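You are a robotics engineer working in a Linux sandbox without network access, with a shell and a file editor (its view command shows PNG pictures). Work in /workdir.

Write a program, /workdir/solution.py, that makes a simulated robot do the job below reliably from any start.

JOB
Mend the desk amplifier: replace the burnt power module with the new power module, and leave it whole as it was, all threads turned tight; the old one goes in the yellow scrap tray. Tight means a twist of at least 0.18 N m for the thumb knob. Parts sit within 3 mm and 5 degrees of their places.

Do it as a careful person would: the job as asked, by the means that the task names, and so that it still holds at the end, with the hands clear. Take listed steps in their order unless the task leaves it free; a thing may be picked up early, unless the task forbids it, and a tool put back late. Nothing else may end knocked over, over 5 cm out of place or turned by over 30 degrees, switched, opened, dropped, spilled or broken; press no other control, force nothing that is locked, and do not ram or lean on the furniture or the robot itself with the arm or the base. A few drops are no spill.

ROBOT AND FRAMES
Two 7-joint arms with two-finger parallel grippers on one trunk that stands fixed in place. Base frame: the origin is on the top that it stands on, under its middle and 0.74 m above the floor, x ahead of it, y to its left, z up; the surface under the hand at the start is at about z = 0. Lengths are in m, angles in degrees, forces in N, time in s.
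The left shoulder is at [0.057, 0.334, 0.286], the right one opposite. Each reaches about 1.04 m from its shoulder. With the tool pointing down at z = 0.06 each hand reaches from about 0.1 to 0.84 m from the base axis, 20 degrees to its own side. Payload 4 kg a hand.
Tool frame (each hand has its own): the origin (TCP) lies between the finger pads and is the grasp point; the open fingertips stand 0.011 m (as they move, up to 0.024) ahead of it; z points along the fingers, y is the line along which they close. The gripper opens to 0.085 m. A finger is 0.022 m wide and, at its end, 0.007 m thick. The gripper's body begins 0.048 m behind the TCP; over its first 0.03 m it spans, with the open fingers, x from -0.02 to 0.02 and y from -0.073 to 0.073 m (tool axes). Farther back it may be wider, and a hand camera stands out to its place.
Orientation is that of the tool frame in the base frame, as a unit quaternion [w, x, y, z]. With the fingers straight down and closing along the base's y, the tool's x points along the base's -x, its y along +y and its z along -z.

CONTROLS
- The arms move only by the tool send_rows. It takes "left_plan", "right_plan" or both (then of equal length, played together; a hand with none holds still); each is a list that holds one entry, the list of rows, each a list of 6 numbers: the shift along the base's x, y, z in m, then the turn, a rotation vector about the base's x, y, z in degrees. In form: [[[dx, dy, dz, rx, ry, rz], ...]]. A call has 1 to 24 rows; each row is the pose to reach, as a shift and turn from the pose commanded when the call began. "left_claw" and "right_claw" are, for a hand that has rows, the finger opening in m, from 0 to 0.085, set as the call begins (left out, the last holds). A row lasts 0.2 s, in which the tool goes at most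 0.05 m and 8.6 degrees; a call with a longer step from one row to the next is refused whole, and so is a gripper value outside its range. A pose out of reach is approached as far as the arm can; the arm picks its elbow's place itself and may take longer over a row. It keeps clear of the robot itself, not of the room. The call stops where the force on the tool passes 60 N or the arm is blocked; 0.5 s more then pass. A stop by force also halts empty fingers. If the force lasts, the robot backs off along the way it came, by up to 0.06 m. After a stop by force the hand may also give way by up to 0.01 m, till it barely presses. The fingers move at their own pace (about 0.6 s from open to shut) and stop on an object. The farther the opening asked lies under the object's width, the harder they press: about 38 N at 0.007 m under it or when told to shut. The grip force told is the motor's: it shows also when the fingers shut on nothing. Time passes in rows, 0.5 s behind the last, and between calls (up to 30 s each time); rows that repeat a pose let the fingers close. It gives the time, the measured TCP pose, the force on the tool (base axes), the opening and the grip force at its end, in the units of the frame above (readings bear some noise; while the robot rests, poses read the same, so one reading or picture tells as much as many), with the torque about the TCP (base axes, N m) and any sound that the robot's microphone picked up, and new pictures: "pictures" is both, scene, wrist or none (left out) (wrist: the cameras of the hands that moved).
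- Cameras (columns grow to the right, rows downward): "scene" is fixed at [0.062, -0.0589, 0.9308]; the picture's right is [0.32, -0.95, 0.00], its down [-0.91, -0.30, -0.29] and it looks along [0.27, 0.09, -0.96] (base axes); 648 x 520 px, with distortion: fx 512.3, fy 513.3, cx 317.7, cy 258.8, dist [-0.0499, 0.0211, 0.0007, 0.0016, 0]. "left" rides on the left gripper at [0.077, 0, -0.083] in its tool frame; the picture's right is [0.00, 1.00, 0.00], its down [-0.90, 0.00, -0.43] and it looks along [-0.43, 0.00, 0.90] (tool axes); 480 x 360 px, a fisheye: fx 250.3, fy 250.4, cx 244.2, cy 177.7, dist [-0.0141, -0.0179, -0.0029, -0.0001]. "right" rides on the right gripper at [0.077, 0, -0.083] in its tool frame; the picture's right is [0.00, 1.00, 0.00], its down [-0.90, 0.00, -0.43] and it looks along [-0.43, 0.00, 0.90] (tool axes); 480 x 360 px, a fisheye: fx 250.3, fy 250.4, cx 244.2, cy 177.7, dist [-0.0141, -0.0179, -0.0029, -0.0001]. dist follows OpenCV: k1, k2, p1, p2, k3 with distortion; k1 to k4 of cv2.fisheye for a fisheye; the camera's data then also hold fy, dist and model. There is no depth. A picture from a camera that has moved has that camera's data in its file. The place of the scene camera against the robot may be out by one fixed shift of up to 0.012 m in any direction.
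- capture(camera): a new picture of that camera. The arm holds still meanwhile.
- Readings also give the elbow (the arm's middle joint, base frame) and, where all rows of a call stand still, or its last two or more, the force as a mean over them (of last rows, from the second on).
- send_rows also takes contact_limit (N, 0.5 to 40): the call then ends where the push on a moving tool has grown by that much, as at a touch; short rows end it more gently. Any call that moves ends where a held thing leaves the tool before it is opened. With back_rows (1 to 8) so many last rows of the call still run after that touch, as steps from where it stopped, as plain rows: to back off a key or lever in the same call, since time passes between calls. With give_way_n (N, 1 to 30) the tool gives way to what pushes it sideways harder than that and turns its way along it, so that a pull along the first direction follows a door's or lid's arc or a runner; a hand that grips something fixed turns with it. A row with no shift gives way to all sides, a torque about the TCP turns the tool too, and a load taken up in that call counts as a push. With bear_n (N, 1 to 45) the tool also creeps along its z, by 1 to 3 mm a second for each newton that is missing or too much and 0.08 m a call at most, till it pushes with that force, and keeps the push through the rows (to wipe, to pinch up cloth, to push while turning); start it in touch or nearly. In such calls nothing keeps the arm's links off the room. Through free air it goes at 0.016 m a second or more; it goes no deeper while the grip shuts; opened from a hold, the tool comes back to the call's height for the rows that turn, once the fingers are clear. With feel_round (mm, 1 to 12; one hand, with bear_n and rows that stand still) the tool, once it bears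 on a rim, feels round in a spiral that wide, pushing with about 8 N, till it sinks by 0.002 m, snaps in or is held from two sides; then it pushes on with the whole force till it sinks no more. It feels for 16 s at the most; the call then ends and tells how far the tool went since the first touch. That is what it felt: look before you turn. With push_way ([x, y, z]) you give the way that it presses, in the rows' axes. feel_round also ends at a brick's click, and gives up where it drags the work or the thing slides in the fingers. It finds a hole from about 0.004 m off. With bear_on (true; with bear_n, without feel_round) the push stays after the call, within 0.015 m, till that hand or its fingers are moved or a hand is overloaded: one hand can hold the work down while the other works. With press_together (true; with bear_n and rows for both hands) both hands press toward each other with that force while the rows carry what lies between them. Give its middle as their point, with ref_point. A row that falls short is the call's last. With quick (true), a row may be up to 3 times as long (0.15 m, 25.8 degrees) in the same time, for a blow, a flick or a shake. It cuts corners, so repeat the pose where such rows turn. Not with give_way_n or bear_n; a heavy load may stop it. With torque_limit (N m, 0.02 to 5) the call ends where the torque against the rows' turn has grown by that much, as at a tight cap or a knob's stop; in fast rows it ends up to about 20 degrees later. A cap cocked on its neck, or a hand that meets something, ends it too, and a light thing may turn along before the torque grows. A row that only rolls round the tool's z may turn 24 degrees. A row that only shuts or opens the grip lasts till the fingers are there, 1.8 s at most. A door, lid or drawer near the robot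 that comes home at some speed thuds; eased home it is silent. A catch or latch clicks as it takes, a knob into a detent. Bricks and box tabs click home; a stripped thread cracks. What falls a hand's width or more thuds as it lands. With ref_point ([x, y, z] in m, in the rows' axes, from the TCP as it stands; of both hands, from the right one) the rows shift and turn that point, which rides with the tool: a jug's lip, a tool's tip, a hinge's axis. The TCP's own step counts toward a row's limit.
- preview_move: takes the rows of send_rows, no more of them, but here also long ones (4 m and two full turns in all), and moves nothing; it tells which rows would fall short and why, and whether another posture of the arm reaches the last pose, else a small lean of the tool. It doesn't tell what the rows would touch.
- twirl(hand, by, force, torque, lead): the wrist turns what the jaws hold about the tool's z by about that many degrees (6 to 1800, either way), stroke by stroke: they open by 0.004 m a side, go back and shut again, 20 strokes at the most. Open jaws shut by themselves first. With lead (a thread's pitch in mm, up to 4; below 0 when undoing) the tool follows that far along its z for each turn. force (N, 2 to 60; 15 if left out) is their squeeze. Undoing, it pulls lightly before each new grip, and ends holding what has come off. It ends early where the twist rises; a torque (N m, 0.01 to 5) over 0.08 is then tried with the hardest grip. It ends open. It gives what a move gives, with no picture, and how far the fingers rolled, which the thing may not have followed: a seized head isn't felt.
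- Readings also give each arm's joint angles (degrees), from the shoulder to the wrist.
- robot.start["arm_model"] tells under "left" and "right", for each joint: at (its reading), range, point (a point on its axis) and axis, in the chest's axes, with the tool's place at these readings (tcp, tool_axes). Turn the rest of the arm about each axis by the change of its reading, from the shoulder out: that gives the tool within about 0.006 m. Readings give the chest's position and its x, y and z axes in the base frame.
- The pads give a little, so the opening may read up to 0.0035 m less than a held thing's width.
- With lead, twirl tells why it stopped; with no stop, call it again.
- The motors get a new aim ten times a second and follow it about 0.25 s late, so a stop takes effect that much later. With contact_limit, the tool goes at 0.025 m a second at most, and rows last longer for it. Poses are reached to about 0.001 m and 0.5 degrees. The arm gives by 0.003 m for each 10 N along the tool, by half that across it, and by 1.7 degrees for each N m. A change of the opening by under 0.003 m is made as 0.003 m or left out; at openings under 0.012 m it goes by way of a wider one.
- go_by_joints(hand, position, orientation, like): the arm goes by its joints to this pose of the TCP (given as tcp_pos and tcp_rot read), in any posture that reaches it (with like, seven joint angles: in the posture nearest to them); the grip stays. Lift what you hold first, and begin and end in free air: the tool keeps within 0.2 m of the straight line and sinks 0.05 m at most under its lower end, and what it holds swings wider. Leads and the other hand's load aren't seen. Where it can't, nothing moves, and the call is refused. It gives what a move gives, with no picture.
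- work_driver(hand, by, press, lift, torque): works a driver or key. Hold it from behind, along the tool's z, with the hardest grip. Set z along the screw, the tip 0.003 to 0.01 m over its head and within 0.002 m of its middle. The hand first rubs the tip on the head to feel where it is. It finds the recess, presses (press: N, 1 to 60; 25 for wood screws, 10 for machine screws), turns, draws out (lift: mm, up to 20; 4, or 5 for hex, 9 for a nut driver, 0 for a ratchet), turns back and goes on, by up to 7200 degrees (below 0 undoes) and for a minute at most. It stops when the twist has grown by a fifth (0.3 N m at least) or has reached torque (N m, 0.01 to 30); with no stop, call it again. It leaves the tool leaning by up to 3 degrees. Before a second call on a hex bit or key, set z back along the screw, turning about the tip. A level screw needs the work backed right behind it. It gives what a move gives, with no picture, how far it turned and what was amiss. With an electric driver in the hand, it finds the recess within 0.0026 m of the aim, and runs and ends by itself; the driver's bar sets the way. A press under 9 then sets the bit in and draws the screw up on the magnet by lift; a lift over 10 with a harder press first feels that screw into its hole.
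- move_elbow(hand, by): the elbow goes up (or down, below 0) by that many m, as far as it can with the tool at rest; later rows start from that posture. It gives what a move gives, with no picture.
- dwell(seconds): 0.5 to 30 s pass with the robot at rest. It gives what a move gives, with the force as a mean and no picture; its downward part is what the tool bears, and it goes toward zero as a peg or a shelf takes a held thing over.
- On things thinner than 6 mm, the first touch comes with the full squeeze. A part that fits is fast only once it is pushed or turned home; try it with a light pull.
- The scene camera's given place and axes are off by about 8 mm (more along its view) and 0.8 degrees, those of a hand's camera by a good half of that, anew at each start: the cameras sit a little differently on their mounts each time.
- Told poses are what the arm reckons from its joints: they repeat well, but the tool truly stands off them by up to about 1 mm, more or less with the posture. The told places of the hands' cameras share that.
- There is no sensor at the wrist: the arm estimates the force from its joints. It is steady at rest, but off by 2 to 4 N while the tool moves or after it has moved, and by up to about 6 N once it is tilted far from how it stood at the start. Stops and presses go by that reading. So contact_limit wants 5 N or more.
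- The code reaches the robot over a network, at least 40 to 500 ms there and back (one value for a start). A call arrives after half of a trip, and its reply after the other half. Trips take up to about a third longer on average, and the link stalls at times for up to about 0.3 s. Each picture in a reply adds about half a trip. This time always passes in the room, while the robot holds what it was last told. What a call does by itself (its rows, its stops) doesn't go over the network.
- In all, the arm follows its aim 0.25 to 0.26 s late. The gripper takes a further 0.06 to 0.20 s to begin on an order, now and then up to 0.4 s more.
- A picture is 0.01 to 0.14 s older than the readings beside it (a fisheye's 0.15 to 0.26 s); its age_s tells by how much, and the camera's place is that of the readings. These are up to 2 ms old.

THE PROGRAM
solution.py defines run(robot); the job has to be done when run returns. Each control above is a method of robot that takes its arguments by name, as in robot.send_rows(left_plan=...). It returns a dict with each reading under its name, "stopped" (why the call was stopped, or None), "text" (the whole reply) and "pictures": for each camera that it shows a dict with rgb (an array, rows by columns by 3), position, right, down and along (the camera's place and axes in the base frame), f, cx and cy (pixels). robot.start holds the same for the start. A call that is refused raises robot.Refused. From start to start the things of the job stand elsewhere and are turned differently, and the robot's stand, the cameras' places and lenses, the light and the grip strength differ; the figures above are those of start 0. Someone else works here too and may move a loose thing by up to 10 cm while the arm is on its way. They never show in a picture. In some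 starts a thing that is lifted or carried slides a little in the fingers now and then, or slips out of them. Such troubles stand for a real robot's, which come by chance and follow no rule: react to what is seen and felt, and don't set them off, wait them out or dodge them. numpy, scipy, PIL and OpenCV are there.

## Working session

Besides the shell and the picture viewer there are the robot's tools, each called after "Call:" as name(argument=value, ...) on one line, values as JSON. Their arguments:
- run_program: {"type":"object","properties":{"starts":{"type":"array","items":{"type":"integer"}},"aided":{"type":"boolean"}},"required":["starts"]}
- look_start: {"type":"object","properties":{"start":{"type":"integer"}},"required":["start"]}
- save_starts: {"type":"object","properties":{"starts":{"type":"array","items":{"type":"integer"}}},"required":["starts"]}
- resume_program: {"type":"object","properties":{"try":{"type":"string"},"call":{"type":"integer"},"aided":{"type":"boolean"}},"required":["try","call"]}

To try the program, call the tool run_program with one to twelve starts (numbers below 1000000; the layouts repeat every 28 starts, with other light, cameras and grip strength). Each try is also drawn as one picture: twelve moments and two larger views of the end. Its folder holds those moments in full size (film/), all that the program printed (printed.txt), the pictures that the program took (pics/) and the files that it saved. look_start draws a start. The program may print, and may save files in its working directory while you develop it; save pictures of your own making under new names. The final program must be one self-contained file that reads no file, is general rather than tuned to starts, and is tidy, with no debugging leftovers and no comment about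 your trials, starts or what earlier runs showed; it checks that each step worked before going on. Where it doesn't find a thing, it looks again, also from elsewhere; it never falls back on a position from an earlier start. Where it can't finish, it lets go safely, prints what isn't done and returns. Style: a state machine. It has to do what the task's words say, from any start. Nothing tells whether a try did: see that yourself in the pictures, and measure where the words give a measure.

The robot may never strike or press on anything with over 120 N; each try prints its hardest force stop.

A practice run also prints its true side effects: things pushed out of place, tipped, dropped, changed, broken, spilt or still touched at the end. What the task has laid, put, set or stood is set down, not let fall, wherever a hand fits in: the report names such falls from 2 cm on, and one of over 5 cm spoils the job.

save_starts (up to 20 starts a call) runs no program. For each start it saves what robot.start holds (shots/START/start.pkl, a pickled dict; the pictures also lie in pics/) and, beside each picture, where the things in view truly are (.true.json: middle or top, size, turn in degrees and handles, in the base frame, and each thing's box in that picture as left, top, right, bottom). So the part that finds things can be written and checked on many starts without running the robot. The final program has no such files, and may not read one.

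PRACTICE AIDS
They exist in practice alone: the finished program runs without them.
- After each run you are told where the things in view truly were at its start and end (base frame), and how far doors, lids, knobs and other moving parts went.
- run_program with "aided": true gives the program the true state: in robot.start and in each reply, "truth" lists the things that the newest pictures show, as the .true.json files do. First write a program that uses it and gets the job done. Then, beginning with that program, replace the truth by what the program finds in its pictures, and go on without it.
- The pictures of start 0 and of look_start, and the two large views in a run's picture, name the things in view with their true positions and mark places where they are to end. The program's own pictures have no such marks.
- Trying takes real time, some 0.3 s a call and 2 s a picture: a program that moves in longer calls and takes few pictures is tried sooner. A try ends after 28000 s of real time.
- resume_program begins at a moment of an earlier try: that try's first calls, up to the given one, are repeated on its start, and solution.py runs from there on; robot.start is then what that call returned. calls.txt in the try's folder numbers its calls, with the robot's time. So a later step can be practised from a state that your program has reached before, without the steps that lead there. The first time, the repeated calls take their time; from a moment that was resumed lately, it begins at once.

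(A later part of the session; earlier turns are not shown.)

```bash
cd /workdir && cat dev/src/00_head.py dev/src/10_arm.py dev/src/20_view.py
```

```text
"""Mend the desk amplifier: swap its burnt power module for the new one.

The job runs as a state machine (class Job): knob off, lid off, old module into
the tray, new module in, lid on, knob tight, hands clear.  Things are found with
the hand cameras, every move is checked against a model of the room, and every
step is verified before the next one begins.

Lengths are in metres and angles in degrees.  A pose is a 4 x 4 matrix in the
base frame; a thing's own frame stands upright under the middle of its foot.
"""
import math
from dataclasses import dataclass, field
from enum import Enum

import cv2
import numpy as np
from scipy.spatial.transform import Rotation

HANDS = ("left", "right")


class Trouble(Exception):
    """A step did not come out as it should."""


class Refusal(Trouble):
    """The robot would not carry out a call."""


class Moved(Trouble):
    """A thing was found away from where the hand was heading."""


# ---------------------------------------------------------------- geometry

FACE_DOWN = np.diag([-1.0, 1.0, -1.0, 1.0])


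def upright(x=0.0, y=0.0, z=0.0, yaw=0.0):
    c, s = math.cos(math.radians(yaw)), math.sin(math.radians(yaw))
    return np.array([[c, -s, 0, x], [s, c, 0, y], [0, 0, 1, z], [0, 0, 0, 1.0]])


def pointing_down(x=0.0, y=0.0, z=0.0, yaw=0.0):
    return upright(x, y, z, yaw) @ FACE_DOWN


def frame(position, axes):
    pose = np.eye(4)
    pose[:3, :3], pose[:3, 3] = axes, position
    return pose


def twist(step):
    """The pose for three shifts and a rotation vector."""
    return frame(step[:3], Rotation.from_rotvec(step[3:], degrees=True).as_matrix())


def raised(pose, height):
    return upright(z=height) @ pose


def inverse(pose):
    return frame(-pose[:3, :3].T @ pose[:3, 3], pose[:3, :3].T)


def placed(pose, points):
    return np.asarray(points) @ pose[:3, :3].T + pose[:3, 3]


def yaw_of(pose):
    return math.degrees(math.atan2(-pose[0, 1], pose[1, 1]))


def wrapped(angle, period=360.0):
    return (angle + period / 2) % period - period / 2


def apart(a, b):
    """Level distance between two poses."""
    return float(np.hypot(*(a[:2, 3] - b[:2, 3])))


def turned_apart(a, b):
    return abs(wrapped(yaw_of(a) - yaw_of(b)))


def levelled(pose, height):
    return upright(*pose[:2, 3], height, yaw_of(pose))


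def slid_to(pose, target):
    """The pose shifted and turned to the target as if on a level surface: its height and tilt stay."""
    return levelled(target, 0.0) @ inverse(levelled(pose, 0.0)) @ pose


def tilt_of(pose):
    return math.degrees(math.acos(np.clip(pose[2, 2], -1, 1)))


def lean_of(tool):
    return 180 - tilt_of(tool)


def best_first(choices):
    """Tuples, sorted by the merit that they begin with."""
    return sorted(choices, key=lambda choice: -choice[0])


def unit(vectors):
    return vectors / np.maximum(np.linalg.norm(vectors, axis=-1, keepdims=True), 1e-12)


class Solid:
    """An upright box or cylinder. Its extent along each axis is a range, or one number for both sides of zero."""

    def __init__(self, x, y, z, colour=None, rounded=False):
        self.low, self.high = np.transpose([(-span, span) if np.isscalar(span) else span for span in (x, y, z)])
        self.middle, self.half = (self.high + self.low) / 2, (self.high - self.low) / 2
        self.colour, self.rounded = colour, rounded
        angles = np.linspace(0, math.tau, 16, endpoint=False)
        plan = np.column_stack([np.cos(angles), np.sin(angles)]) if rounded else [(1, 1), (1, -1), (-1, 1), (-1, -1)]
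        self.corners = self.middle + self.half * [(*corner, side) for corner in plan for side in (-1, 1)]

    def distance(self, points, pose=np.eye(4)):
        """Signed distance of the points from the solid, which has that pose."""
        off = np.abs(placed(inverse(pose), points) - self.middle)
        if self.rounded:
            off[..., 0], off[..., 1] = np.hypot(off[..., 0], off[..., 1]), 0
        beyond = off - self.half
        return np.linalg.norm(np.maximum(beyond, 0), axis=-1) + np.minimum(beyond.max(axis=-1), 0)


def fingertip_lead(opening):
    """How far the fingertips stand ahead of the TCP."""
    return float(np.interp(opening, [0.015, 0.028, 0.05, 0.075, 0.085],
                           [0.0242, 0.0225, 0.020, 0.0136, 0.011]))


# ---------------------------------------------------------------- arms and room

class Arm:
    """Kinematics of one arm, for many postures at a time."""

    def __init__(self, start, hand):
        model = start["arm_model"][hand]
        chest = frame(start["chest position"], np.array(start["chest axes"]).T)
        self.rest = np.array(model["at"])
        self.low, self.high = np.array(model["range"]).T
        self.points = placed(chest, model["point"])
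        self.axes = unit(np.array(model["axis"]) @ chest[:3, :3].T)
        tool_axes = Rotation.from_matrix(np.array(model["tool_axes"]).T).as_matrix()
        self.tool = chest @ frame(model["tcp"], tool_axes)
        joints, axes, tool = (part[0] for part in self.chain(np.zeros(7)))
        self.signs = np.sign(axes[np.arange(7), [2, 1, 2, 1, 2, 1, 2]])
        self.shoulder = np.array([*joints[0, :2], joints[1, 2]])
        self.upper, self.fore, self.wrist = np.diff([*joints[[1, 3, 5], 2], tool[2, 3]])
        self.upright_axes = tool[:3, :3]

    def chain(self, postures):
        """Joint places, joint axes and tool poses."""
        turns = np.radians(np.atleast_2d(postures) - self.rest)
        count = len(turns)
        turned, moved = np.tile(np.eye(3), (count, 1, 1)), np.zeros((count, 3))
        joints, axes = np.empty((count, 7, 3)), np.empty((count, 7, 3))
        for i, (point, axis) in enumerate(zip(self.points, self.axes)):
            joints[:, i], axes[:, i] = turned @ point + moved, turned @ axis
            turned = turned @ Rotation.from_rotvec(turns[:, i, None] * axis).as_matrix()
            moved = joints[:, i] - turned @ point
        tools = np.tile(np.eye(4), (count, 1, 1))
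        tools[:, :3, :3], tools[:, :3, 3] = turned, moved
        return joints, axes, tools @ self.tool

    def nearer(self, postures, goals):
        """One least-motion step toward the goal poses, and how far off they were."""
        joints, axes, tools = self.chain(postures)
        spin = goals[:, :3, :3] @ tools[:, :3, :3].transpose(0, 2, 1)
        error = np.hstack([goals[:, :3, 3] - tools[:, :3, 3], Rotation.from_matrix(spin).as_rotvec()])
        jacobian = np.concatenate([np.cross(axes, tools[:, None, :3, 3] - joints), axes], axis=2)
        step = error[:, None] @ np.linalg.pinv(jacobian, rcond=1e-3)
        return postures + np.degrees(step[:, 0]), np.linalg.norm(error, axis=1)

    def solve(self, goals, swivels):
        """Postures for tool poses with the elbow swung aside by the swivels; NaN where there is none."""
        goals = np.broadcast_to(goals, (len(swivels), 4, 4))
        reach = goals[:, :3, 3] - self.wrist * goals[:, :3, 2] - self.shoulder
        span = np.clip(np.linalg.norm(reach, axis=1, keepdims=True), 0.2, self.upper + self.fore - 0.01)
        ahead = unit(reach)
        aside = unit(np.cross([0, 0, 1], ahead))
        swing = np.radians(swivels)[:, None]
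        out = np.cos(swing) * np.cross(ahead, aside) + np.sin(swing) * aside
        along = (self.upper ** 2 - self.fore ** 2 + span ** 2) / (2 * span)
        elbow = along * ahead + np.sqrt(self.upper ** 2 - along ** 2) * out
        upper, fore = unit(elbow), unit(span * ahead - elbow)
        hinge = unit(np.cross(upper, fore))
        at_shoulder = np.stack([np.cross(hinge, upper), hinge, upper], axis=2)
        at_elbow = np.stack([np.cross(hinge, fore), hinge, fore], axis=2)
        at_wrist = at_elbow.transpose(0, 2, 1) @ goals[:, :3, :3] @ self.upright_axes.T
        bend = np.arccos(np.clip(np.sum(upper * fore, axis=1), -1, 1))
        postures = np.degrees(np.column_stack([self._roll_bend_roll(at_shoulder), bend,
                                               self._roll_bend_roll(at_wrist)])) * self.signs
        for _ in range(4):
            postures, miss = self.nearer(postures, goals)
        postures = wrapped(postures)
        postures[(miss > 5e-4) | (self.slack(postures) < 0)] = np.nan
        return postures

    @staticmethod
    def _roll_bend_roll(axes):
        return np.column_stack([np.arctan2(axes[:, 1, 2], axes[:, 0, 2]),
                                np.arccos(np.clip(axes[:, 2, 2], -1, 1)),
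                                np.arctan2(axes[:, 2, 1], -axes[:, 2, 0])])

    def slack(self, postures):
        """Degrees left to the nearest joint limit."""
        return np.minimum(postures - self.low, self.high - postures).min(axis=-1)

    def parked(self):
        """Leaning back with the hand held high, out of the other arm's way."""
        side = np.sign(self.shoulder[1])
        return np.array([-2.0 * side, -25, 0, 70, 0, 70, 0]) * self.signs

    def balls(self, postures, opening, load=None):
        """Centres and radii of balls that cover the arm; the first nine cover foot and upper arm."""
        joints, axes, tools = self.chain(postures)
        shoulder, elbow, wrist = joints[:, 1], joints[:, 3], joints[:, 5]
        links = [(np.broadcast_to([*self.shoulder[:2], z], elbow.shape), 0.047)
                 for z in (0.05, 0.09, 0.13, 0.17, 0.22)]
        links += [(shoulder + t * (elbow - shoulder), r) for t, r in
                  ((0, 0.062), (0.2, 0.052), (0.4, 0.05), (0.6, 0.05), (0.8, 0.055), (1, 0.07))]
        links += [(elbow + t * (wrist - elbow), r) for t, r in
                  ((0.25, 0.055), (0.45, 0.047), (0.65, 0.042), (0.82, 0.045), (1, 0.055))]
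        hand = self._hand_balls(opening)
        if load is not None:
            hand = np.vstack([hand, load])
        in_base = hand[:, :3] @ tools[:, :3, :3].transpose(0, 2, 1) + tools[:, None, :3, 3]
        centres = np.concatenate([np.stack([centre for centre, _ in links], axis=1), in_base], axis=1)
        return centres, np.concatenate([[radius for _, radius in links], hand[:, 3]])

    @staticmethod
    def _hand_balls(opening):
        half, tip = opening / 2, fingertip_lead(opening)
        balls = [(0, 0, z, 0.041) for z in (-0.25, -0.2, -0.16, -0.12)]
        balls += [(0.082, 0, -0.095, 0.022), (0.045, 0, -0.11, 0.022), (-0.04, 0, -0.11, 0.027)]
        for side in (-1, 1):
            balls += [(0.055, side * 0.025, -0.16, 0.025), (0, side * 0.02, -0.08, 0.03),
                      (0, side * 0.053, tip - 0.102, 0.018), (0, side * (half + 0.019), tip - 0.056, 0.015)]
            for x in (-0.006, 0.006):
                balls += [(x, side * (half + 0.003), tip - 0.005, 0.005),
                          (x, side * (half + 0.006), tip - 0.027, 0.007)]
        return np.array(balls)


class Room:
    """What an arm must keep clear of: the stand, walls close beside it, the other arm and the things."""

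    SIDE_WALL, BACK_WALL = 0.45, -0.35
    PLATE = Solid((-0.126, 0.07), 0.025, (0.088, 0.11))
    MAST = (((0, 0, 0), (0, 0, 0.05), 0.048),
            ((0, 0, 0.1), (-0.155, 0, 0.75), 0.027),
            ((-0.155, 0, 0.75), (-0.12, 0, 0.9), 0.06))
    CLUTTER_HEIGHT, CLUTTER_SLOPE = 0.27, 0.3

    def __init__(self, things):
        self.things = things
        self.open_ground = None

    def standing(self, but=()):
        """The things whose own place on the table is known."""
        left_out = [thing.base for thing in but]
        return [thing for thing in self.things if thing.carrier is None and not thing.lost and thing not in left_out]

    def off_table(self, grid):
        """The cells that lie well beyond the bare table."""
        if self.open_ground is None:
            return np.zeros(grid.points.shape[:2], bool)
        return GROUND.read(self.open_ground, grid.points) < -0.03

    def clearances(self, centres, radii, other_arm, touching=(), closely=False):
        """Per posture the gap to: left wall, right wall, stand and arms, table and things, unknown clutter.

        Each thing counts as one box unless it is to be touched; to go closely, all count in their true shapes.
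        """
        far, size = centres[:, 9:], radii[9:]
        x, y, z = np.moveaxis(far, 2, 0)
        stand = [x - self.BACK_WALL, self.PLATE.distance(far)]
        for a, b, radius in self.MAST:
            way = np.subtract(b, a)
            share = np.clip((far - a) @ way / (way @ way), 0, 1)
            stand.append(np.linalg.norm(far - a - share[..., None] * way, axis=2) - radius)
        stand.append((np.linalg.norm(far[:, :, None] - other_arm[0], axis=3) - other_arm[1]).min(axis=2) - 0.008)
        own = (np.linalg.norm(far[:, :, None] - centres[:, None, :8], axis=3) - radii[:8]).min(axis=2)
        stand.append(own)
        if closely:
            shapes = [part.distance(far, thing.pose) for thing in self.things if not thing.lost for part in thing.parts]
            things = np.add([z, *shapes], 0.005)
        else:
            things = [z + 0.01] + [thing.box.distance(far, thing.pose) for thing in self.standing(touching)]
        clutter = z - self.CLUTTER_HEIGHT
        if self.open_ground is not None:
            clutter = np.maximum(clutter, GROUND.read(self.open_ground, far) + self.CLUTTER_SLOPE * z)
        gaps = (self.SIDE_WALL - y, self.SIDE_WALL + y, np.min(stand, axis=0), np.min(things, axis=0), clutter)
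        return np.stack([(gap - size).min(axis=1) for gap in gaps], axis=1)


# ---------------------------------------------------------------- seeing

def hidden_by(eye, points, pose, solids, margin=0.0):
    """Which points the solids, taken as boxes in the pose's frame, hide from the eye."""
    back = inverse(pose)
    start = placed(back, eye)
    ray = placed(back, points) - start
    ray[np.abs(ray) < 1e-9] = 1e-9
    hidden = np.zeros(len(ray), bool)
    for solid in solids:
        a, b = (solid.low - margin - start) / ray, (solid.high + margin - start) / ray
        enter, leave = np.minimum(a, b).max(axis=1), np.maximum(a, b).min(axis=1)
        hidden |= (enter < leave) & (enter < 0.995) & (leave > 0)
    return hidden


class View:
    """A picture from a hand's fisheye camera."""

    def __init__(self, picture, hand):
        self.hand, self.tool = hand, hand.pose
        self.rgb = np.asarray(picture["rgb"], np.float32)
        self.focal = np.array([picture["f"], picture["fy"]])
        self.centre = np.array([picture["cx"], picture["cy"]])
        self.bend = picture["dist"]
        half, tip = hand.opening / 2, fingertip_lead(hand.opening)
        self.gripper = [Solid((-0.04, 0.028), 0.06, (-0.2, -0.048))]
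        for side in (-1, 1):
            for x, inner, outer, front in ((0.014, -0.003, 0.011, 0.002), (0.02, -0.001, 0.02, -0.025),
                                           (0.022, -0.001, 0.075 - half, -0.04)):
                y = sorted((side * (half + inner), side * (half + outer)))
                self.gripper.append(Solid(x, y, (-0.08, tip + front)))
        self.load = hand.load
        self.load_pose = None if hand.load is None else hand.load.pose

    @property
    def camera(self):
        return self.tool @ self.hand.lens

    def pixels(self, points, camera=None):
        x, y, z = placed(inverse(self.camera if camera is None else camera), points).T
        off_axis = np.maximum(np.hypot(x, y), 1e-9)
        angle = np.arctan2(off_axis, z)
        radius = angle * (1 + sum(k * angle ** (2 * n + 2) for n, k in enumerate(self.bend)))
        return self.centre + self.focal * np.column_stack([x, y]) * (radius / off_axis)[:, None]

    def shows(self, points, owner=None):
        """Which points are in the picture, and not behind the gripper or a load other than their owner."""
        camera, spots = self.camera, self.pixels(points)
        height, width = self.rgb.shape[:2]
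        seen = np.all((spots > 4) & (spots < [width - 5, height - 5]), axis=1)
        seen &= unit(points - camera[:3, 3]) @ camera[:3, 2] > math.cos(math.radians(56))
        seen &= ~hidden_by(camera[:3, 3], points, self.tool, self.gripper)
        if self.load not in (None, owner):
            seen &= ~hidden_by(camera[:3, 3], points, self.load_pose, self.load.parts, 0.002)
        return seen

    def colours(self, spots):
        """Colours at a two-dimensional array of picture places."""
        return cv2.remap(self.rgb, spots.astype(np.float32), None, cv2.INTER_CUBIC, borderMode=cv2.BORDER_REPLICATE)


STEP, LINE = 0, 1
BRIGHT, DARK_BLUE = (0.7, 0.3, 0.0), (0.0, -0.4, -0.6)
NOT_RED, NOT_DARK_RED = (-1.0, 0.8, 0.2), (-0.6, 1.0, 0.0)


def marks(points, outward, colour, kind=STEP, drop=0.0):
    """Rows that describe an edge: where it runs, and that this mix of colours rises outward or peaks on it.

    With a drop the edge is that of a wall so high: seen from outside, the wall's foot makes the outline.
    """
    points = np.asarray(points, float)
    rest = np.broadcast_to([*colour, kind, drop], (len(points), 5))
    return np.hstack([points, np.broadcast_to(outward, points.shape), rest])


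def straight(a, b, colour, kind=STEP, drop=0.0, spacing=0.003):
    """An edge from a to b; outward is to its right, seen from above."""
    way = np.subtract(b, a)
    count = max(2, round(np.linalg.norm(way) / spacing))
    points = a + way * np.linspace(0.5 / count, 1 - 0.5 / count, count)[:, None]
    return marks(points, unit(np.cross(way, [0, 0, 1])), colour, kind, drop)


def rectangle(half_x, half_y, z, colour, kind=STEP, drop=0.0, spacing=0.003, middle=(0, 0)):
    corners = np.array([(1, -1, 0), (1, 1, 0), (-1, 1, 0), (-1, -1, 0)]) * [half_x, half_y, 0] + [*middle, z]
    ends = [(a + 0.002 * unit(b - a), b - 0.002 * unit(b - a)) for a, b in zip(corners, np.roll(corners, -1, 0))]
    return np.vstack([straight(a, b, colour, kind, drop, spacing) for a, b in ends])


def circle(radius, z, colour, drop=0.0, count=24, middle=(0, 0)):
    angles = np.linspace(0, 2 * np.pi, count, endpoint=False)
    outward = np.column_stack([np.cos(angles), np.sin(angles), np.zeros(count)])
    return marks(radius * outward + [*middle, z], outward, colour, drop=drop)


@dataclass
class Match:
    """Edge points of a thing, and where a picture shows them."""
    view: View
    points: np.ndarray
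    spots: np.ndarray
    normals: np.ndarray
    expected: int

    def misses(self, pose, camera=None):
        return np.sum((self.view.pixels(placed(pose, self.points), camera) - self.spots) * self.normals, axis=1)


def support_of(misses, matches):
    """The share of the edge points in view that lie where they should."""
    return np.sum(np.abs(misses) < 0.9) / max(sum(match.expected for match in matches), 12)


def match_edges(view, thing, edges, pose, reach):
    """Search the picture across each edge, up to reach pixels from where the pose puts it."""
    eye = view.camera[:3, 3]
    points, outward = edges[:, :3].copy(), edges[:, 3:6]
    facing = np.sum((placed(inverse(pose), eye) - points) * outward, axis=1) > 0
    points[:, 2] -= edges[:, 10] * facing
    world = placed(pose, points)
    seen = view.shows(world, thing) & ~hidden_by(eye, world, pose, thing.screens)
    edges, points, outward, world = edges[seen], points[seen], outward[seen], world[seen]
    if not len(points):
        return Match(view, points, np.zeros((0, 2)), np.zeros((0, 2)), 0)
    spots = view.pixels(world)
    along = unit(view.pixels(placed(pose, points + 5e-4 * np.cross([0, 0, 1], outward))) - spots)
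    normals = along[:, ::-1] * [1, -1]
    normals *= np.sign(np.sum((view.pixels(placed(pose, points + 5e-4 * outward)) - spots) * normals, axis=1))[:, None]
    taps = np.arange(-3.5, 3.6, 0.5)
    offsets = np.arange(-reach - 4, reach + 4.1, 0.5)
    across = spots[:, None] + offsets[:, None] * normals[:, None]
    colours = sum(view.colours(across + shift * along[:, None]) for shift in (-1.2, 0, 1.2)) / 3
    windows = np.lib.stride_tricks.sliding_window_view(np.einsum("nkc,nc->nk", colours, edges[:, 6:9]), len(taps), 1)
    bell = np.exp(-taps ** 2 / 2)
    step, line = taps * bell, (1 - taps ** 2) * bell
    line -= line.mean()
    kernels = np.array([2 * kernel / np.abs(kernel).sum() for kernel in (step, line)])
    response = np.einsum("nkt,nt->nk", windows, kernels[edges[:, 9].astype(int)])
    offsets = offsets[len(taps) // 2 + 1:-(len(taps) // 2 + 1)]
    before, middle, after = response[:, :-2], response[:, 1:-1], response[:, 2:]
    peaks = np.where((middle > before) & (middle >= after), middle, 0) * np.exp(-(offsets / reach) ** 2)
    pick = np.arange(len(points)), peaks.argmax(axis=1)
    found = (peaks[pick] > 0) & (middle[pick] > 1.5 + 0.025 * colours.mean(axis=(1, 2)))
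    curve = np.minimum(before[pick] - 2 * middle[pick] + after[pick], -1e-6)
    offset = offsets[pick[1]] + 0.25 * (before[pick] - after[pick]) / curve
    return Match(view, points[found], (spots + offset[:, None] * normals)[found], normals[found], len(points))


def solve_robustly(misses, spread, scale, guess=None):
    """Parameters that bring the misses (pixels) to zero; they are expected within spread of zero."""
    spread = np.asarray(spread, float)
    units = np.zeros(len(spread)) if guess is None else guess / spread
    now = misses(units * spread)
    slopes = np.column_stack([(misses((units + 1e-3 * row) * spread) - now) * 1e3 for row in np.eye(len(spread))])
    base = now - slopes @ units
    for width in scale * np.array([8, 4, 2, 1, 1, 1]):
        weights = 1 / (1 + ((base + slopes @ units) / width) ** 2) ** 2
        weighted = slopes.T * weights
        units = np.linalg.solve(weighted @ slopes + np.eye(len(spread)), -weighted @ base)
    return units * spread


ON_GROUND = (0.03, 0.03, 1e-5, 1e-3, 1e-3, 30)
ROUGHLY_ON_GROUND = (0.03, 0.03, 0.008, 0.6, 0.6, 30)
ANYHOW = (0.02, 0.02, 0.02, 10, 10, 30)
WIDE, NARROW = (10, 5, 2.5, 1.5), (3, 2, 1.5)       # pixels to search, round after round


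def fit_pose(views, thing, pose, spread, reaches, pivot=None, step=(0,) * 6):
    """Refine a thing's pose on its edges; gives the pose and the share of edges that bear it out.

    The spread tells how freely it may shift along and turn about the pivot's axes; the search begins a step away.
    """
    pivot = levelled(pose, pose[2, 3]) if pivot is None else pivot
    rest = inverse(pivot) @ pose

    def moved(by):
        return pivot @ twist(by) @ rest

    def misses(by):
        trial = moved(by)
        return np.concatenate([match.misses(trial) for match in matches])

    step = np.array(step, float)
    for reach in reaches:
        edges = thing.outline if reach > 3 else thing.edges
        matches = [match_edges(view, thing, edges, moved(step), reach) for view in views]
        step = solve_robustly(misses, spread, 0.4 * reach, step)
    return moved(step), support_of(misses(step), matches)


def fit_lens(thing, stations):
    """How the camera truly sits on the hand, and the share of edges that bear it out.

    Each station is a rough pose of the thing, and views of it between which the hand only turned about its axis.
    """
    lens = stations[0][1][0].hand.lens
    spread = [0.006] * 3 + [0.6] * 3 + [0.02, 0.02, 5e-4, 0.2, 0.2, 10] * len(stations)
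    numbers, matches = [], []
    for number, (pose, views) in enumerate(stations):
        for view in views:
            own = fit_pose([view], thing, pose, ROUGHLY_ON_GROUND, (14, 8, 4, 2.5))[0]
            numbers.append(number)
            matches.append(match_edges(view, thing, thing.edges, own, 1.5))

    def misses(values):
        trial = lens @ twist(values[:6])
        poses = [pose @ twist(step) for (pose, _), step in zip(stations, values[6:].reshape(-1, 6))]
        return np.concatenate([match.misses(poses[number], match.view.tool @ trial)
                               for number, match in zip(numbers, matches)])

    values = None
    for scale in (6, 1.5, 0.7):
        values = solve_robustly(misses, spread, scale, values)
    return lens @ twist(values[:6]), support_of(misses(values), matches)
```

```bash
cd /workdir && cat dev/src/22_things.py dev/src/24_find.py
```

```text
# ---------------------------------------------------------------- the things

MOST_LEAN = 62
FINGER_CORNERS = (-0.011, 0, 0.0225), (0.011, 0, 0.0225)


@dataclass(eq=False)
class Colour:
    """How telling a colour is, and the ranges in which it is brighter, bluer and greener than the table, as logs."""
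    weight: float
    ranges: list


@dataclass(eq=False)
class Grip:
    """The tool's pose in a thing's own frame, and the finger opening before and in the hold."""
    pose: np.ndarray
    opening: float
    width: float


@dataclass(eq=False)
class Thing:
    """What a thing looks like, how it is held, and where it is."""
    name: str
    size: tuple                 # of the box that the arms keep out of
    parts: list                 # the solids that it is made of, from the foot up
    tint: tuple                 # mix of log colours that is 0 on the table and 1 or more on the thing
    level: float                # height at which that colour shows
    outline: np.ndarray
    details: np.ndarray = field(default_factory=lambda: np.zeros((0, 11)))
    screens: list = ()          # the parts that can hide its own edges
    period: float = 180         # the least turn after which it looks the same; 0 if it is round
    grips: list = ()            # holds that serve for fitting it
    spare_grips: list = ()      # holds that only serve for shifting it
    rests: tuple = ()           # tilts at which it may be let go on the table, the best first
    most_tilt: float = 180      # how far it may be found tipped
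    hover: float = 0.095        # the height of its foot at which it is carried
    stand_off: float = 0.0      # how far a hand that holds it must draw back to see beneath it
    carrier: object = None      # the thing or hand that it moves with
    offset: np.ndarray = field(default_factory=upright)     # its pose on the carrier, or else in the base frame
    lost: bool = True

    @property
    def edges(self):
        return np.vstack([self.outline, self.details])

    @property
    def box(self):
        return Solid(self.size[0] / 2, self.size[1] / 2, (0, self.size[2]))

    @property
    def main_part(self):
        return max(self.parts, key=lambda part: part.colour.weight)

    @property
    def pose(self):
        return self.offset if self.carrier is None else self.carrier.pose @ self.offset

    @property
    def astray(self):
        """True if it lies loose, but not upright on the table."""
        return self.carrier is None and (tilt_of(self.pose) > 1 or self.pose[2, 3] > 0.001)

    @property
    def base(self):
        return self.carrier if isinstance(self.carrier, Thing) else self

    def put(self, offset, carrier=None):
        self.offset, self.carrier, self.lost = offset, carrier, False

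    def seen_at(self, pose):
        """Take over a measured pose, with the turn nearest to the former one among those that look alike."""
        turn = wrapped(yaw_of(self.pose) - yaw_of(pose))
        pose = pose @ upright(yaw=self.period * round(turn / self.period) if self.period else turn)
        self.lost = False
        self.base.put(pose if self.carrier is None else pose @ inverse(self.offset))

    def middle(self, pose):
        return placed(pose, (0, 0, self.size[2] / 2))

    def bottom(self, pose):
        """The height of its lowest point in that pose."""
        return min(placed(pose, part.corners)[:, 2].min() for part in self.parts)

    def above_table(self, pose):
        return raised(pose, max(0, -self.bottom(pose)))

    def lift(self, pose=None):
        """How far it has to rise from this pose, or from where it is, to be carried."""
        return self.hover - self.bottom(self.pose if pose is None else pose)

    def ways_to_rest(self, offset):
        """Merits and poses in which a hand that holds it with that offset can lay it on the table at the origin."""
        ways = []
        for tilt in {wrapped(side * tilt) for tilt in self.rests for side in (-1, 1)}:
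            pose = twist([0, 0, 0, *tilt * unit(offset[1, :3] * [1, 1, 0])])
            pose = upright(*-self.middle(pose)[:2], -self.bottom(pose)) @ pose
            tool = pose @ inverse(offset)
            if lean_of(tool) < MOST_LEAN and placed(tool, FINGER_CORNERS)[:, 2].min() > -0.003:
                ways.append((-0.003 * abs(tilt) - 0.001 * lean_of(tool), pose))
        return best_first(ways)

    def footprint(self):
        """Points spread over its foot."""
        x, y = (np.linspace(-side / 2, side / 2, 2 + int(side / 0.015)) for side in self.size[:2])
        return np.stack(np.meshgrid(x, y, [0.0]), axis=-1).reshape(-1, 3)

    def balls(self, pose):
        """Balls along the rim of its foot, and one in its top."""
        half = np.array(self.size[:2]) / 2 - 0.005
        rim = rectangle(*half, 0.005, BRIGHT, spacing=0.015)[:, :3]
        corners = np.array([(1, 1, 0), (1, -1, 0), (-1, 1, 0), (-1, -1, 0)]) * [*half, 0] + [0, 0, 0.005]
        centres = placed(pose, np.vstack([rim, corners]))
        top = *placed(pose, self.parts[-1].middle), self.parts[-1].half.min()
        return np.vstack([np.column_stack([centres, np.full(len(centres), 0.005)]), top])


def pinches(point, yaws, width, leans=range(-180, 180, 15)):
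    """Holds with the ends of the pads on either side of a point, the hand leaning every way about the closing line."""
    return [Grip(pointing_down(*point, yaw) @ twist([0, 0, 0, 0, lean, 0])
                 @ upright(x=aside, z=0.004 - fingertip_lead(width)), width + 0.014, width)
            for yaw in yaws for lean in leans for aside in (0, -0.007, 0.007)]


def walls(x, y, height):
    """Four walls, each pair of them filling that range on either side of the middle."""
    return [wall for side in (-1, 1) for wall in (Solid(sorted(side * np.array(x)), y[1], (0, height)),
                                                  Solid(x[1], sorted(side * np.array(y)), (0, height)))]


YELLOW = (0.0, 1.4, -1.4)
LID_SEAT = upright(z=0.042)
KNOB_SEAT = upright(z=0.068)
THREAD_START = upright(z=0.0735)
MODULE_SEAT = upright(x=0.040, z=0.007)
WINDINGS = np.array([(x, y, 0.03) for x in (-0.056, -0.048, -0.04) for y in (-0.016, 0.016)])
TRAY_FLOOR = 0.004

BLACK = Colour(1.0, [(-9, -0.42), (-0.15, 0.32), (-0.2, 0.1)])
BLUE = Colour(1.0, [(-9, 9), (0.24, 9), (-0.15, 0.1)])
RED = Colour(1.0, [(-9, 9), (-9, 0.1), (-9, -0.1)])
DARK = Colour(0.4, [(-9, -0.42), (-9, 9), (-0.2, 0.12)])
GREY = Colour(0.3, [(-9, 9), (0.05, 0.4), (-0.2, 0.12)])


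def make_case():
    capacitors = [circle(0.0065, 0.0325, (-1.0, 0.0, 0.0), count=14, middle=(-0.004, y)) for y in (-0.034, 0.034)]
    parts = [Solid(0.072, 0.052, (0, 0.008)), Solid(0.004, 0.004, (0, 0.08), rounded=True),
             Solid((-0.066, -0.03), 0.024, (0, 0.04)), *walls((0.07, 0.072), (0.05, 0.064), 0.0493),
             *(Solid((-0.011, 0.003), (y - 0.007, y + 0.007), (0, 0.0325), rounded=True) for y in (-0.034, 0.034))]
    return Thing("amplifier", (0.15, 0.135, 0.082), parts, (-1.6, 1.2, -0.3), 0.045,
                 rectangle(0.0718, 0.0518, 0.0493, (1.0, 0.0, 0.0)), np.vstack(capacitors))


def make_lid():
    vents = [straight((side * 0.038, y, 0.0101), (side * 0.064, y, 0.0101), DARK_BLUE, LINE, spacing=0.006)
             for side in (-1, 1) for y in np.linspace(-0.036, 0.036, 10)]
    ridge = Solid(0.026, 0.045, (0.0095, 0.026), BLUE)
    parts = [Solid(0.069, 0.049, (0, 0.0065), BLUE), Solid(0.075, 0.055, (0.0065, 0.0095), BLUE), ridge]
    return Thing("lid", (0.15, 0.11, 0.026), parts, (-2.3, -0.3, 1.7), 0.013,
                 rectangle(0.075, 0.055, 0.0095, (1.0, 0.0, -0.85), drop=0.003), np.vstack(vents), screens=[ridge],
                 grips=[Grip(pointing_down(z=0.0325, yaw=yaw), 0.075, 0.052) for yaw in (90, -90)],
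                 spare_grips=pinches((0, 0, 0.018), (90, -90), 0.052, range(-30, 31, 15)), rests=(0,),
                 most_tilt=60, hover=0.12, stand_off=0.055)


def make_knob():
    parts = [Solid(0.009, 0.009, (0, 0.0048), BLACK, True), Solid(0.0139, 0.0139, (0.0048, 0.014), BLACK, True)]
    yaws = range(0, 360, 45)
    return Thing("thumb knob", (0.028, 0.028, 0.014), parts, (-0.2, -0.2, -0.2), 0.011,
                 circle(0.0139, 0.014, (-0.3, 0.8, 0.5), drop=0.0092, count=36), circle(0.003, 0.014, BRIGHT, count=14),
                 period=0, grips=[Grip(pointing_down(z=0.0245, yaw=yaw), 0.05, 0.0272) for yaw in yaws],
                 spare_grips=pinches((0, 0, 0.007), yaws, 0.0272), rests=(0, 15, 30, 45, 90, 180))


def make_module(name, board, soot=()):
    fins = [straight((x, -0.017, 0.035), (x, 0.009, 0.035), BRIGHT, LINE, spacing=0.004)
            for x in np.linspace(-0.0142, 0.0142, 7)]
    capacitors = [circle(0.0032, 0.021, np.negative(BRIGHT), count=10, middle=(x, 0.019)) for x in (-0.011, 0.011)]
    heat_sink = Solid(0.015, (-0.017, 0.009), (0.0106, 0.035), GREY)
    parts = [Solid((-0.0175, -0.0125), 0.018, (0, 0.009), DARK), Solid((0.0125, 0.0175), 0.0105, (0, 0.009), DARK),
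             Solid(0.021, 0.027, (0.009, 0.0106), RED), *soot,
             *(Solid((x - 0.004, x + 0.004), (0.015, 0.023), (0.0106, 0.021), DARK) for x in (-0.011, 0.011)), heat_sink]
    by_heat_sink = pinches((0, -0.004, 0.0275), (0, 180), 0.0258) + pinches((0, -0.004, 0.0275), (90, -90), 0.030)
    by_board = pinches((0, 0, 0.01), (0, 180), 0.054) + pinches((0, 0, 0.01), (90, -90), 0.042)
    return Thing(name, (0.042, 0.054, 0.035), parts, (4.0, -5.0, 1.0), 0.011,
                 rectangle(0.021, 0.027, 0.01, board, drop=0.0007), np.vstack(fins + capacitors), screens=[heat_sink],
                 period=360, grips=[Grip(pointing_down(y=-0.004, z=0.046, yaw=yaw), 0.046, 0.0258) for yaw in (0, 180)],
                 spare_grips=by_heat_sink + by_board, rests=(0, 15, 30, 105, 180))


def make_burnt_module():
    return make_module("burnt module", NOT_DARK_RED, [Solid((-0.019, 0.011), (-0.003, 0.027), (0.0105, 0.0106), DARK, True)])


def make_tray():
    parts = [Solid(0.06, 0.05, (0, TRAY_FLOOR)), *walls((0.057, 0.06), (0.047, 0.05), 0.024)]
    return Thing("scrap tray", (0.12, 0.10, 0.04), parts, YELLOW, 0.02,
                 rectangle(0.0597, 0.0497, 0.024, (-0.3, -0.5, 1.0), drop=0.0045))


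# ---------------------------------------------------------------- finding

class Grid:
    """Square cells over a part of the table."""

    def __init__(self, middle, half, cell):
        self.cell = cell
        x, y = (centre + np.arange(-reach, reach, cell) for centre, reach in zip(middle, half))
        self.points = np.stack(np.meshgrid(x, y, [0.0], indexing="ij"), axis=-1)[:, :, 0]

    def project(self, view, height):
        """The view's log colours at the cells, lifted to that height, and which cells it shows."""
        points = self.points.reshape(-1, 3) + [0, 0, height]
        colours = view.colours(view.pixels(points).reshape(*self.points.shape[:2], 2))
        return log_colour(colours), view.shows(points).reshape(self.points.shape[:2])

    def covered_by(self, pose, size, margin=0.0):
        return np.all(np.abs(placed(inverse(pose), self.points)[..., :2]) < np.array(size[:2]) / 2 + margin, axis=2)

    def read(self, values, points):
        index = np.rint((points[..., :2] - self.points[0, 0, :2]) / self.cell).astype(int)
        index = np.clip(index, 0, np.array(values.shape) - 1)
        return values[index[..., 0], index[..., 1]]


WORK_AREA = Grid((0.17, 0.0), (0.15, 0.3), 0.01)
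GROUND = Grid((0.2, 0.0), (0.36, 0.48), 0.003)


def log_colour(colours):
    return np.log(np.maximum(colours, 0) + 8)


def table_colour(view):
    """The log colour of the bare table: the brighter part of what the view shows of the work area."""
    logs, seen = WORK_AREA.project(view, 0.0)
    logs = logs[seen] if seen.sum() > 60 else log_colour(view.rgb[:180:6, ::6]).reshape(-1, 3)
    brightness = logs.mean(axis=1)
    low, high = np.percentile(brightness, [45, 85])
    return np.median(logs[(brightness >= low) & (brightness <= high)], axis=0)


def template(thing, yaw, cell):
    """Weights that reward the thing's colour on its foot and any other in a band around it."""
    half = np.array(thing.size[:2]) / 2 if thing.period == 0 else np.abs(thing.outline[:, :2]).max(axis=0)
    band = 0.008 + 0.15 * half.min()
    count = int(np.hypot(*(half + band)) / cell)
    steps = np.arange(-count, count + 1) * cell
    points = placed(upright(yaw=-yaw), np.stack(np.meshgrid(steps, steps, [0.0], indexing="ij"), axis=-1)[:, :, 0])
    if thing.period == 0:
        beyond = np.linalg.norm(points, axis=2) - half[0]
    else:
        beyond = (np.abs(points[..., :2]) - half).max(axis=2)
    inside, around = beyond < 0, (beyond > 0.001) & (beyond < band)
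    return np.float32(0.5 * inside / inside.sum() - 0.5 * around / around.sum())


def likely_poses(thing, views, grid, height, barred, count=4):
    """The places where the colours best fit the thing's shape, each with a score of at most 1."""
    total, seen_by = 0.0, 0
    for view in views:
        logs, seen = grid.project(view, height + thing.level)
        total = total + seen * (2 * np.clip((logs - table_colour(view)) @ thing.tint, 0, 1) - 1)
        seen_by = seen_by + seen
    likeness = np.float32(total / np.maximum(seen_by, 1))
    yaws = np.arange(0, 180, 6) if thing.period else [0]
    scores = np.array([cv2.filter2D(likeness, -1, template(thing, yaw, grid.cell), borderType=cv2.BORDER_CONSTANT)
                       for yaw in yaws])
    best = np.where(barred, -1, scores.max(axis=0))
    for _ in range(count):
        cell = np.unravel_index(best.argmax(), best.shape)
        if best[cell] < 0.12:
            return
        yield upright(*grid.points[cell][:2], height, yaws[scores[:, cell[0], cell[1]].argmax()]), best[cell]
        best[np.linalg.norm(grid.points - grid.points[cell], axis=2) < 0.7 * thing.size[0]] = -1


def share_tinted(view, points, tint):
    """The share of the points that are in view and have that tint."""
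    logs = log_colour(view.colours(view.pixels(points)[None])[0]) - table_colour(view)
    return float(np.mean(np.clip(logs @ tint, 0, 1) * view.shows(points)))


def share_shown(view, thing, pose):
    return view.shows(placed(pose, thing.edges[:, :3])).mean()


def fit_near(thing, view, guess, turns=(0,)):
    """The best fit near the guess, tried with these turns; height and tilt stay as they are."""
    spread = ON_GROUND if view.hand.calibrated else ROUGHLY_ON_GROUND
    fits = [fit_pose([view], thing, guess @ upright(yaw=turn), spread, reaches)
            for turn in turns for reaches in (WIDE, NARROW)]
    pose, support = max(fits, key=lambda fit: fit[1] - 2e-4 * turned_apart(fit[0], guess))
    return slid_to(guess, pose), support


def turns_to_try(thing):
    """Colour alone gives the turn of a small thing only roughly, and not which end is which."""
    return [turn + half for turn in (0, -20, 20, 90) for half in (0, 180)] if thing.period == 360 else [0]


def find(thing, views, grid, height, barred):
    """The pose at which these views show the thing standing at that height, and the share of edges for it."""
    best, best_merit = (None, 0.0), 0.0
    for guess, score in likely_poses(thing, views, grid, height, barred):
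        shares = [share_shown(view, thing, guess) for view in views]
        for index in np.argsort(shares)[::-1][:4]:
            if shares[index] > 0.45:
                pose, support = fit_near(thing, views[index], guess, turns_to_try(thing))
                merit = score + support * math.sqrt(shares[index])
                if apart(pose, guess) < 0.025 and support > 0.55 and merit > best_merit:
                    best, best_merit = (pose, support), merit
    return best


IN_FINGERS = (3e-4, 2e-4, 0.004, 0.3, 2.0, 0.3)
PADS = upright(z=0.017)


def fit_load(view, thing, gripped):
    """The offset in the tool of a thing that was gripped with that offset and may since have slid and tipped."""
    fits = [fit_pose([view], thing, view.tool @ gripped, IN_FINGERS, NARROW, view.tool @ PADS, (0, 0, slide, 0, 0, 0))
            for slide in np.arange(-0.002, 0.0125, 0.002)]
    pose, support = max(fits, key=lambda fit: fit[1] - 10 * np.linalg.norm(fit[0][:3, 3] - thing.pose[:3, 3]))
    return inverse(view.tool) @ pose, support


def open_ground(views, things):
    """For each cell of GROUND, its distance to the nearest spot not seen to be bare table or one of the things."""
    known = np.any([GROUND.covered_by(thing.pose, thing.size, 0.03) for thing in things], axis=0)
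    bare = known.copy()
    disc = cv2.getStructuringElement(cv2.MORPH_ELLIPSE, (7, 7))
    for view in views:
        logs, seen = GROUND.project(view, 0.0)
        logs = cv2.GaussianBlur(logs - table_colour(view), (0, 0), 0.7).astype(np.float32)
        brightness = logs.mean(axis=2)
        plain = np.abs(logs - brightness[..., None]).max(axis=2) < 0.06
        plain &= cv2.morphologyEx(brightness, cv2.MORPH_GRADIENT, np.ones((3, 3))) < 0.11
        plain &= brightness > -0.8
        labels = cv2.connectedComponents(cv2.erode(np.uint8(plain & seen | known), disc), connectivity=4)[1]
        bare |= cv2.dilate(np.uint8(np.isin(labels, labels[known & (labels > 0)])), disc) > 0
    inside, outside = (cv2.distanceTransform(np.uint8(mask), cv2.DIST_L2, 5) for mask in (bare, ~bare))
    return (inside - outside) * GROUND.cell
```

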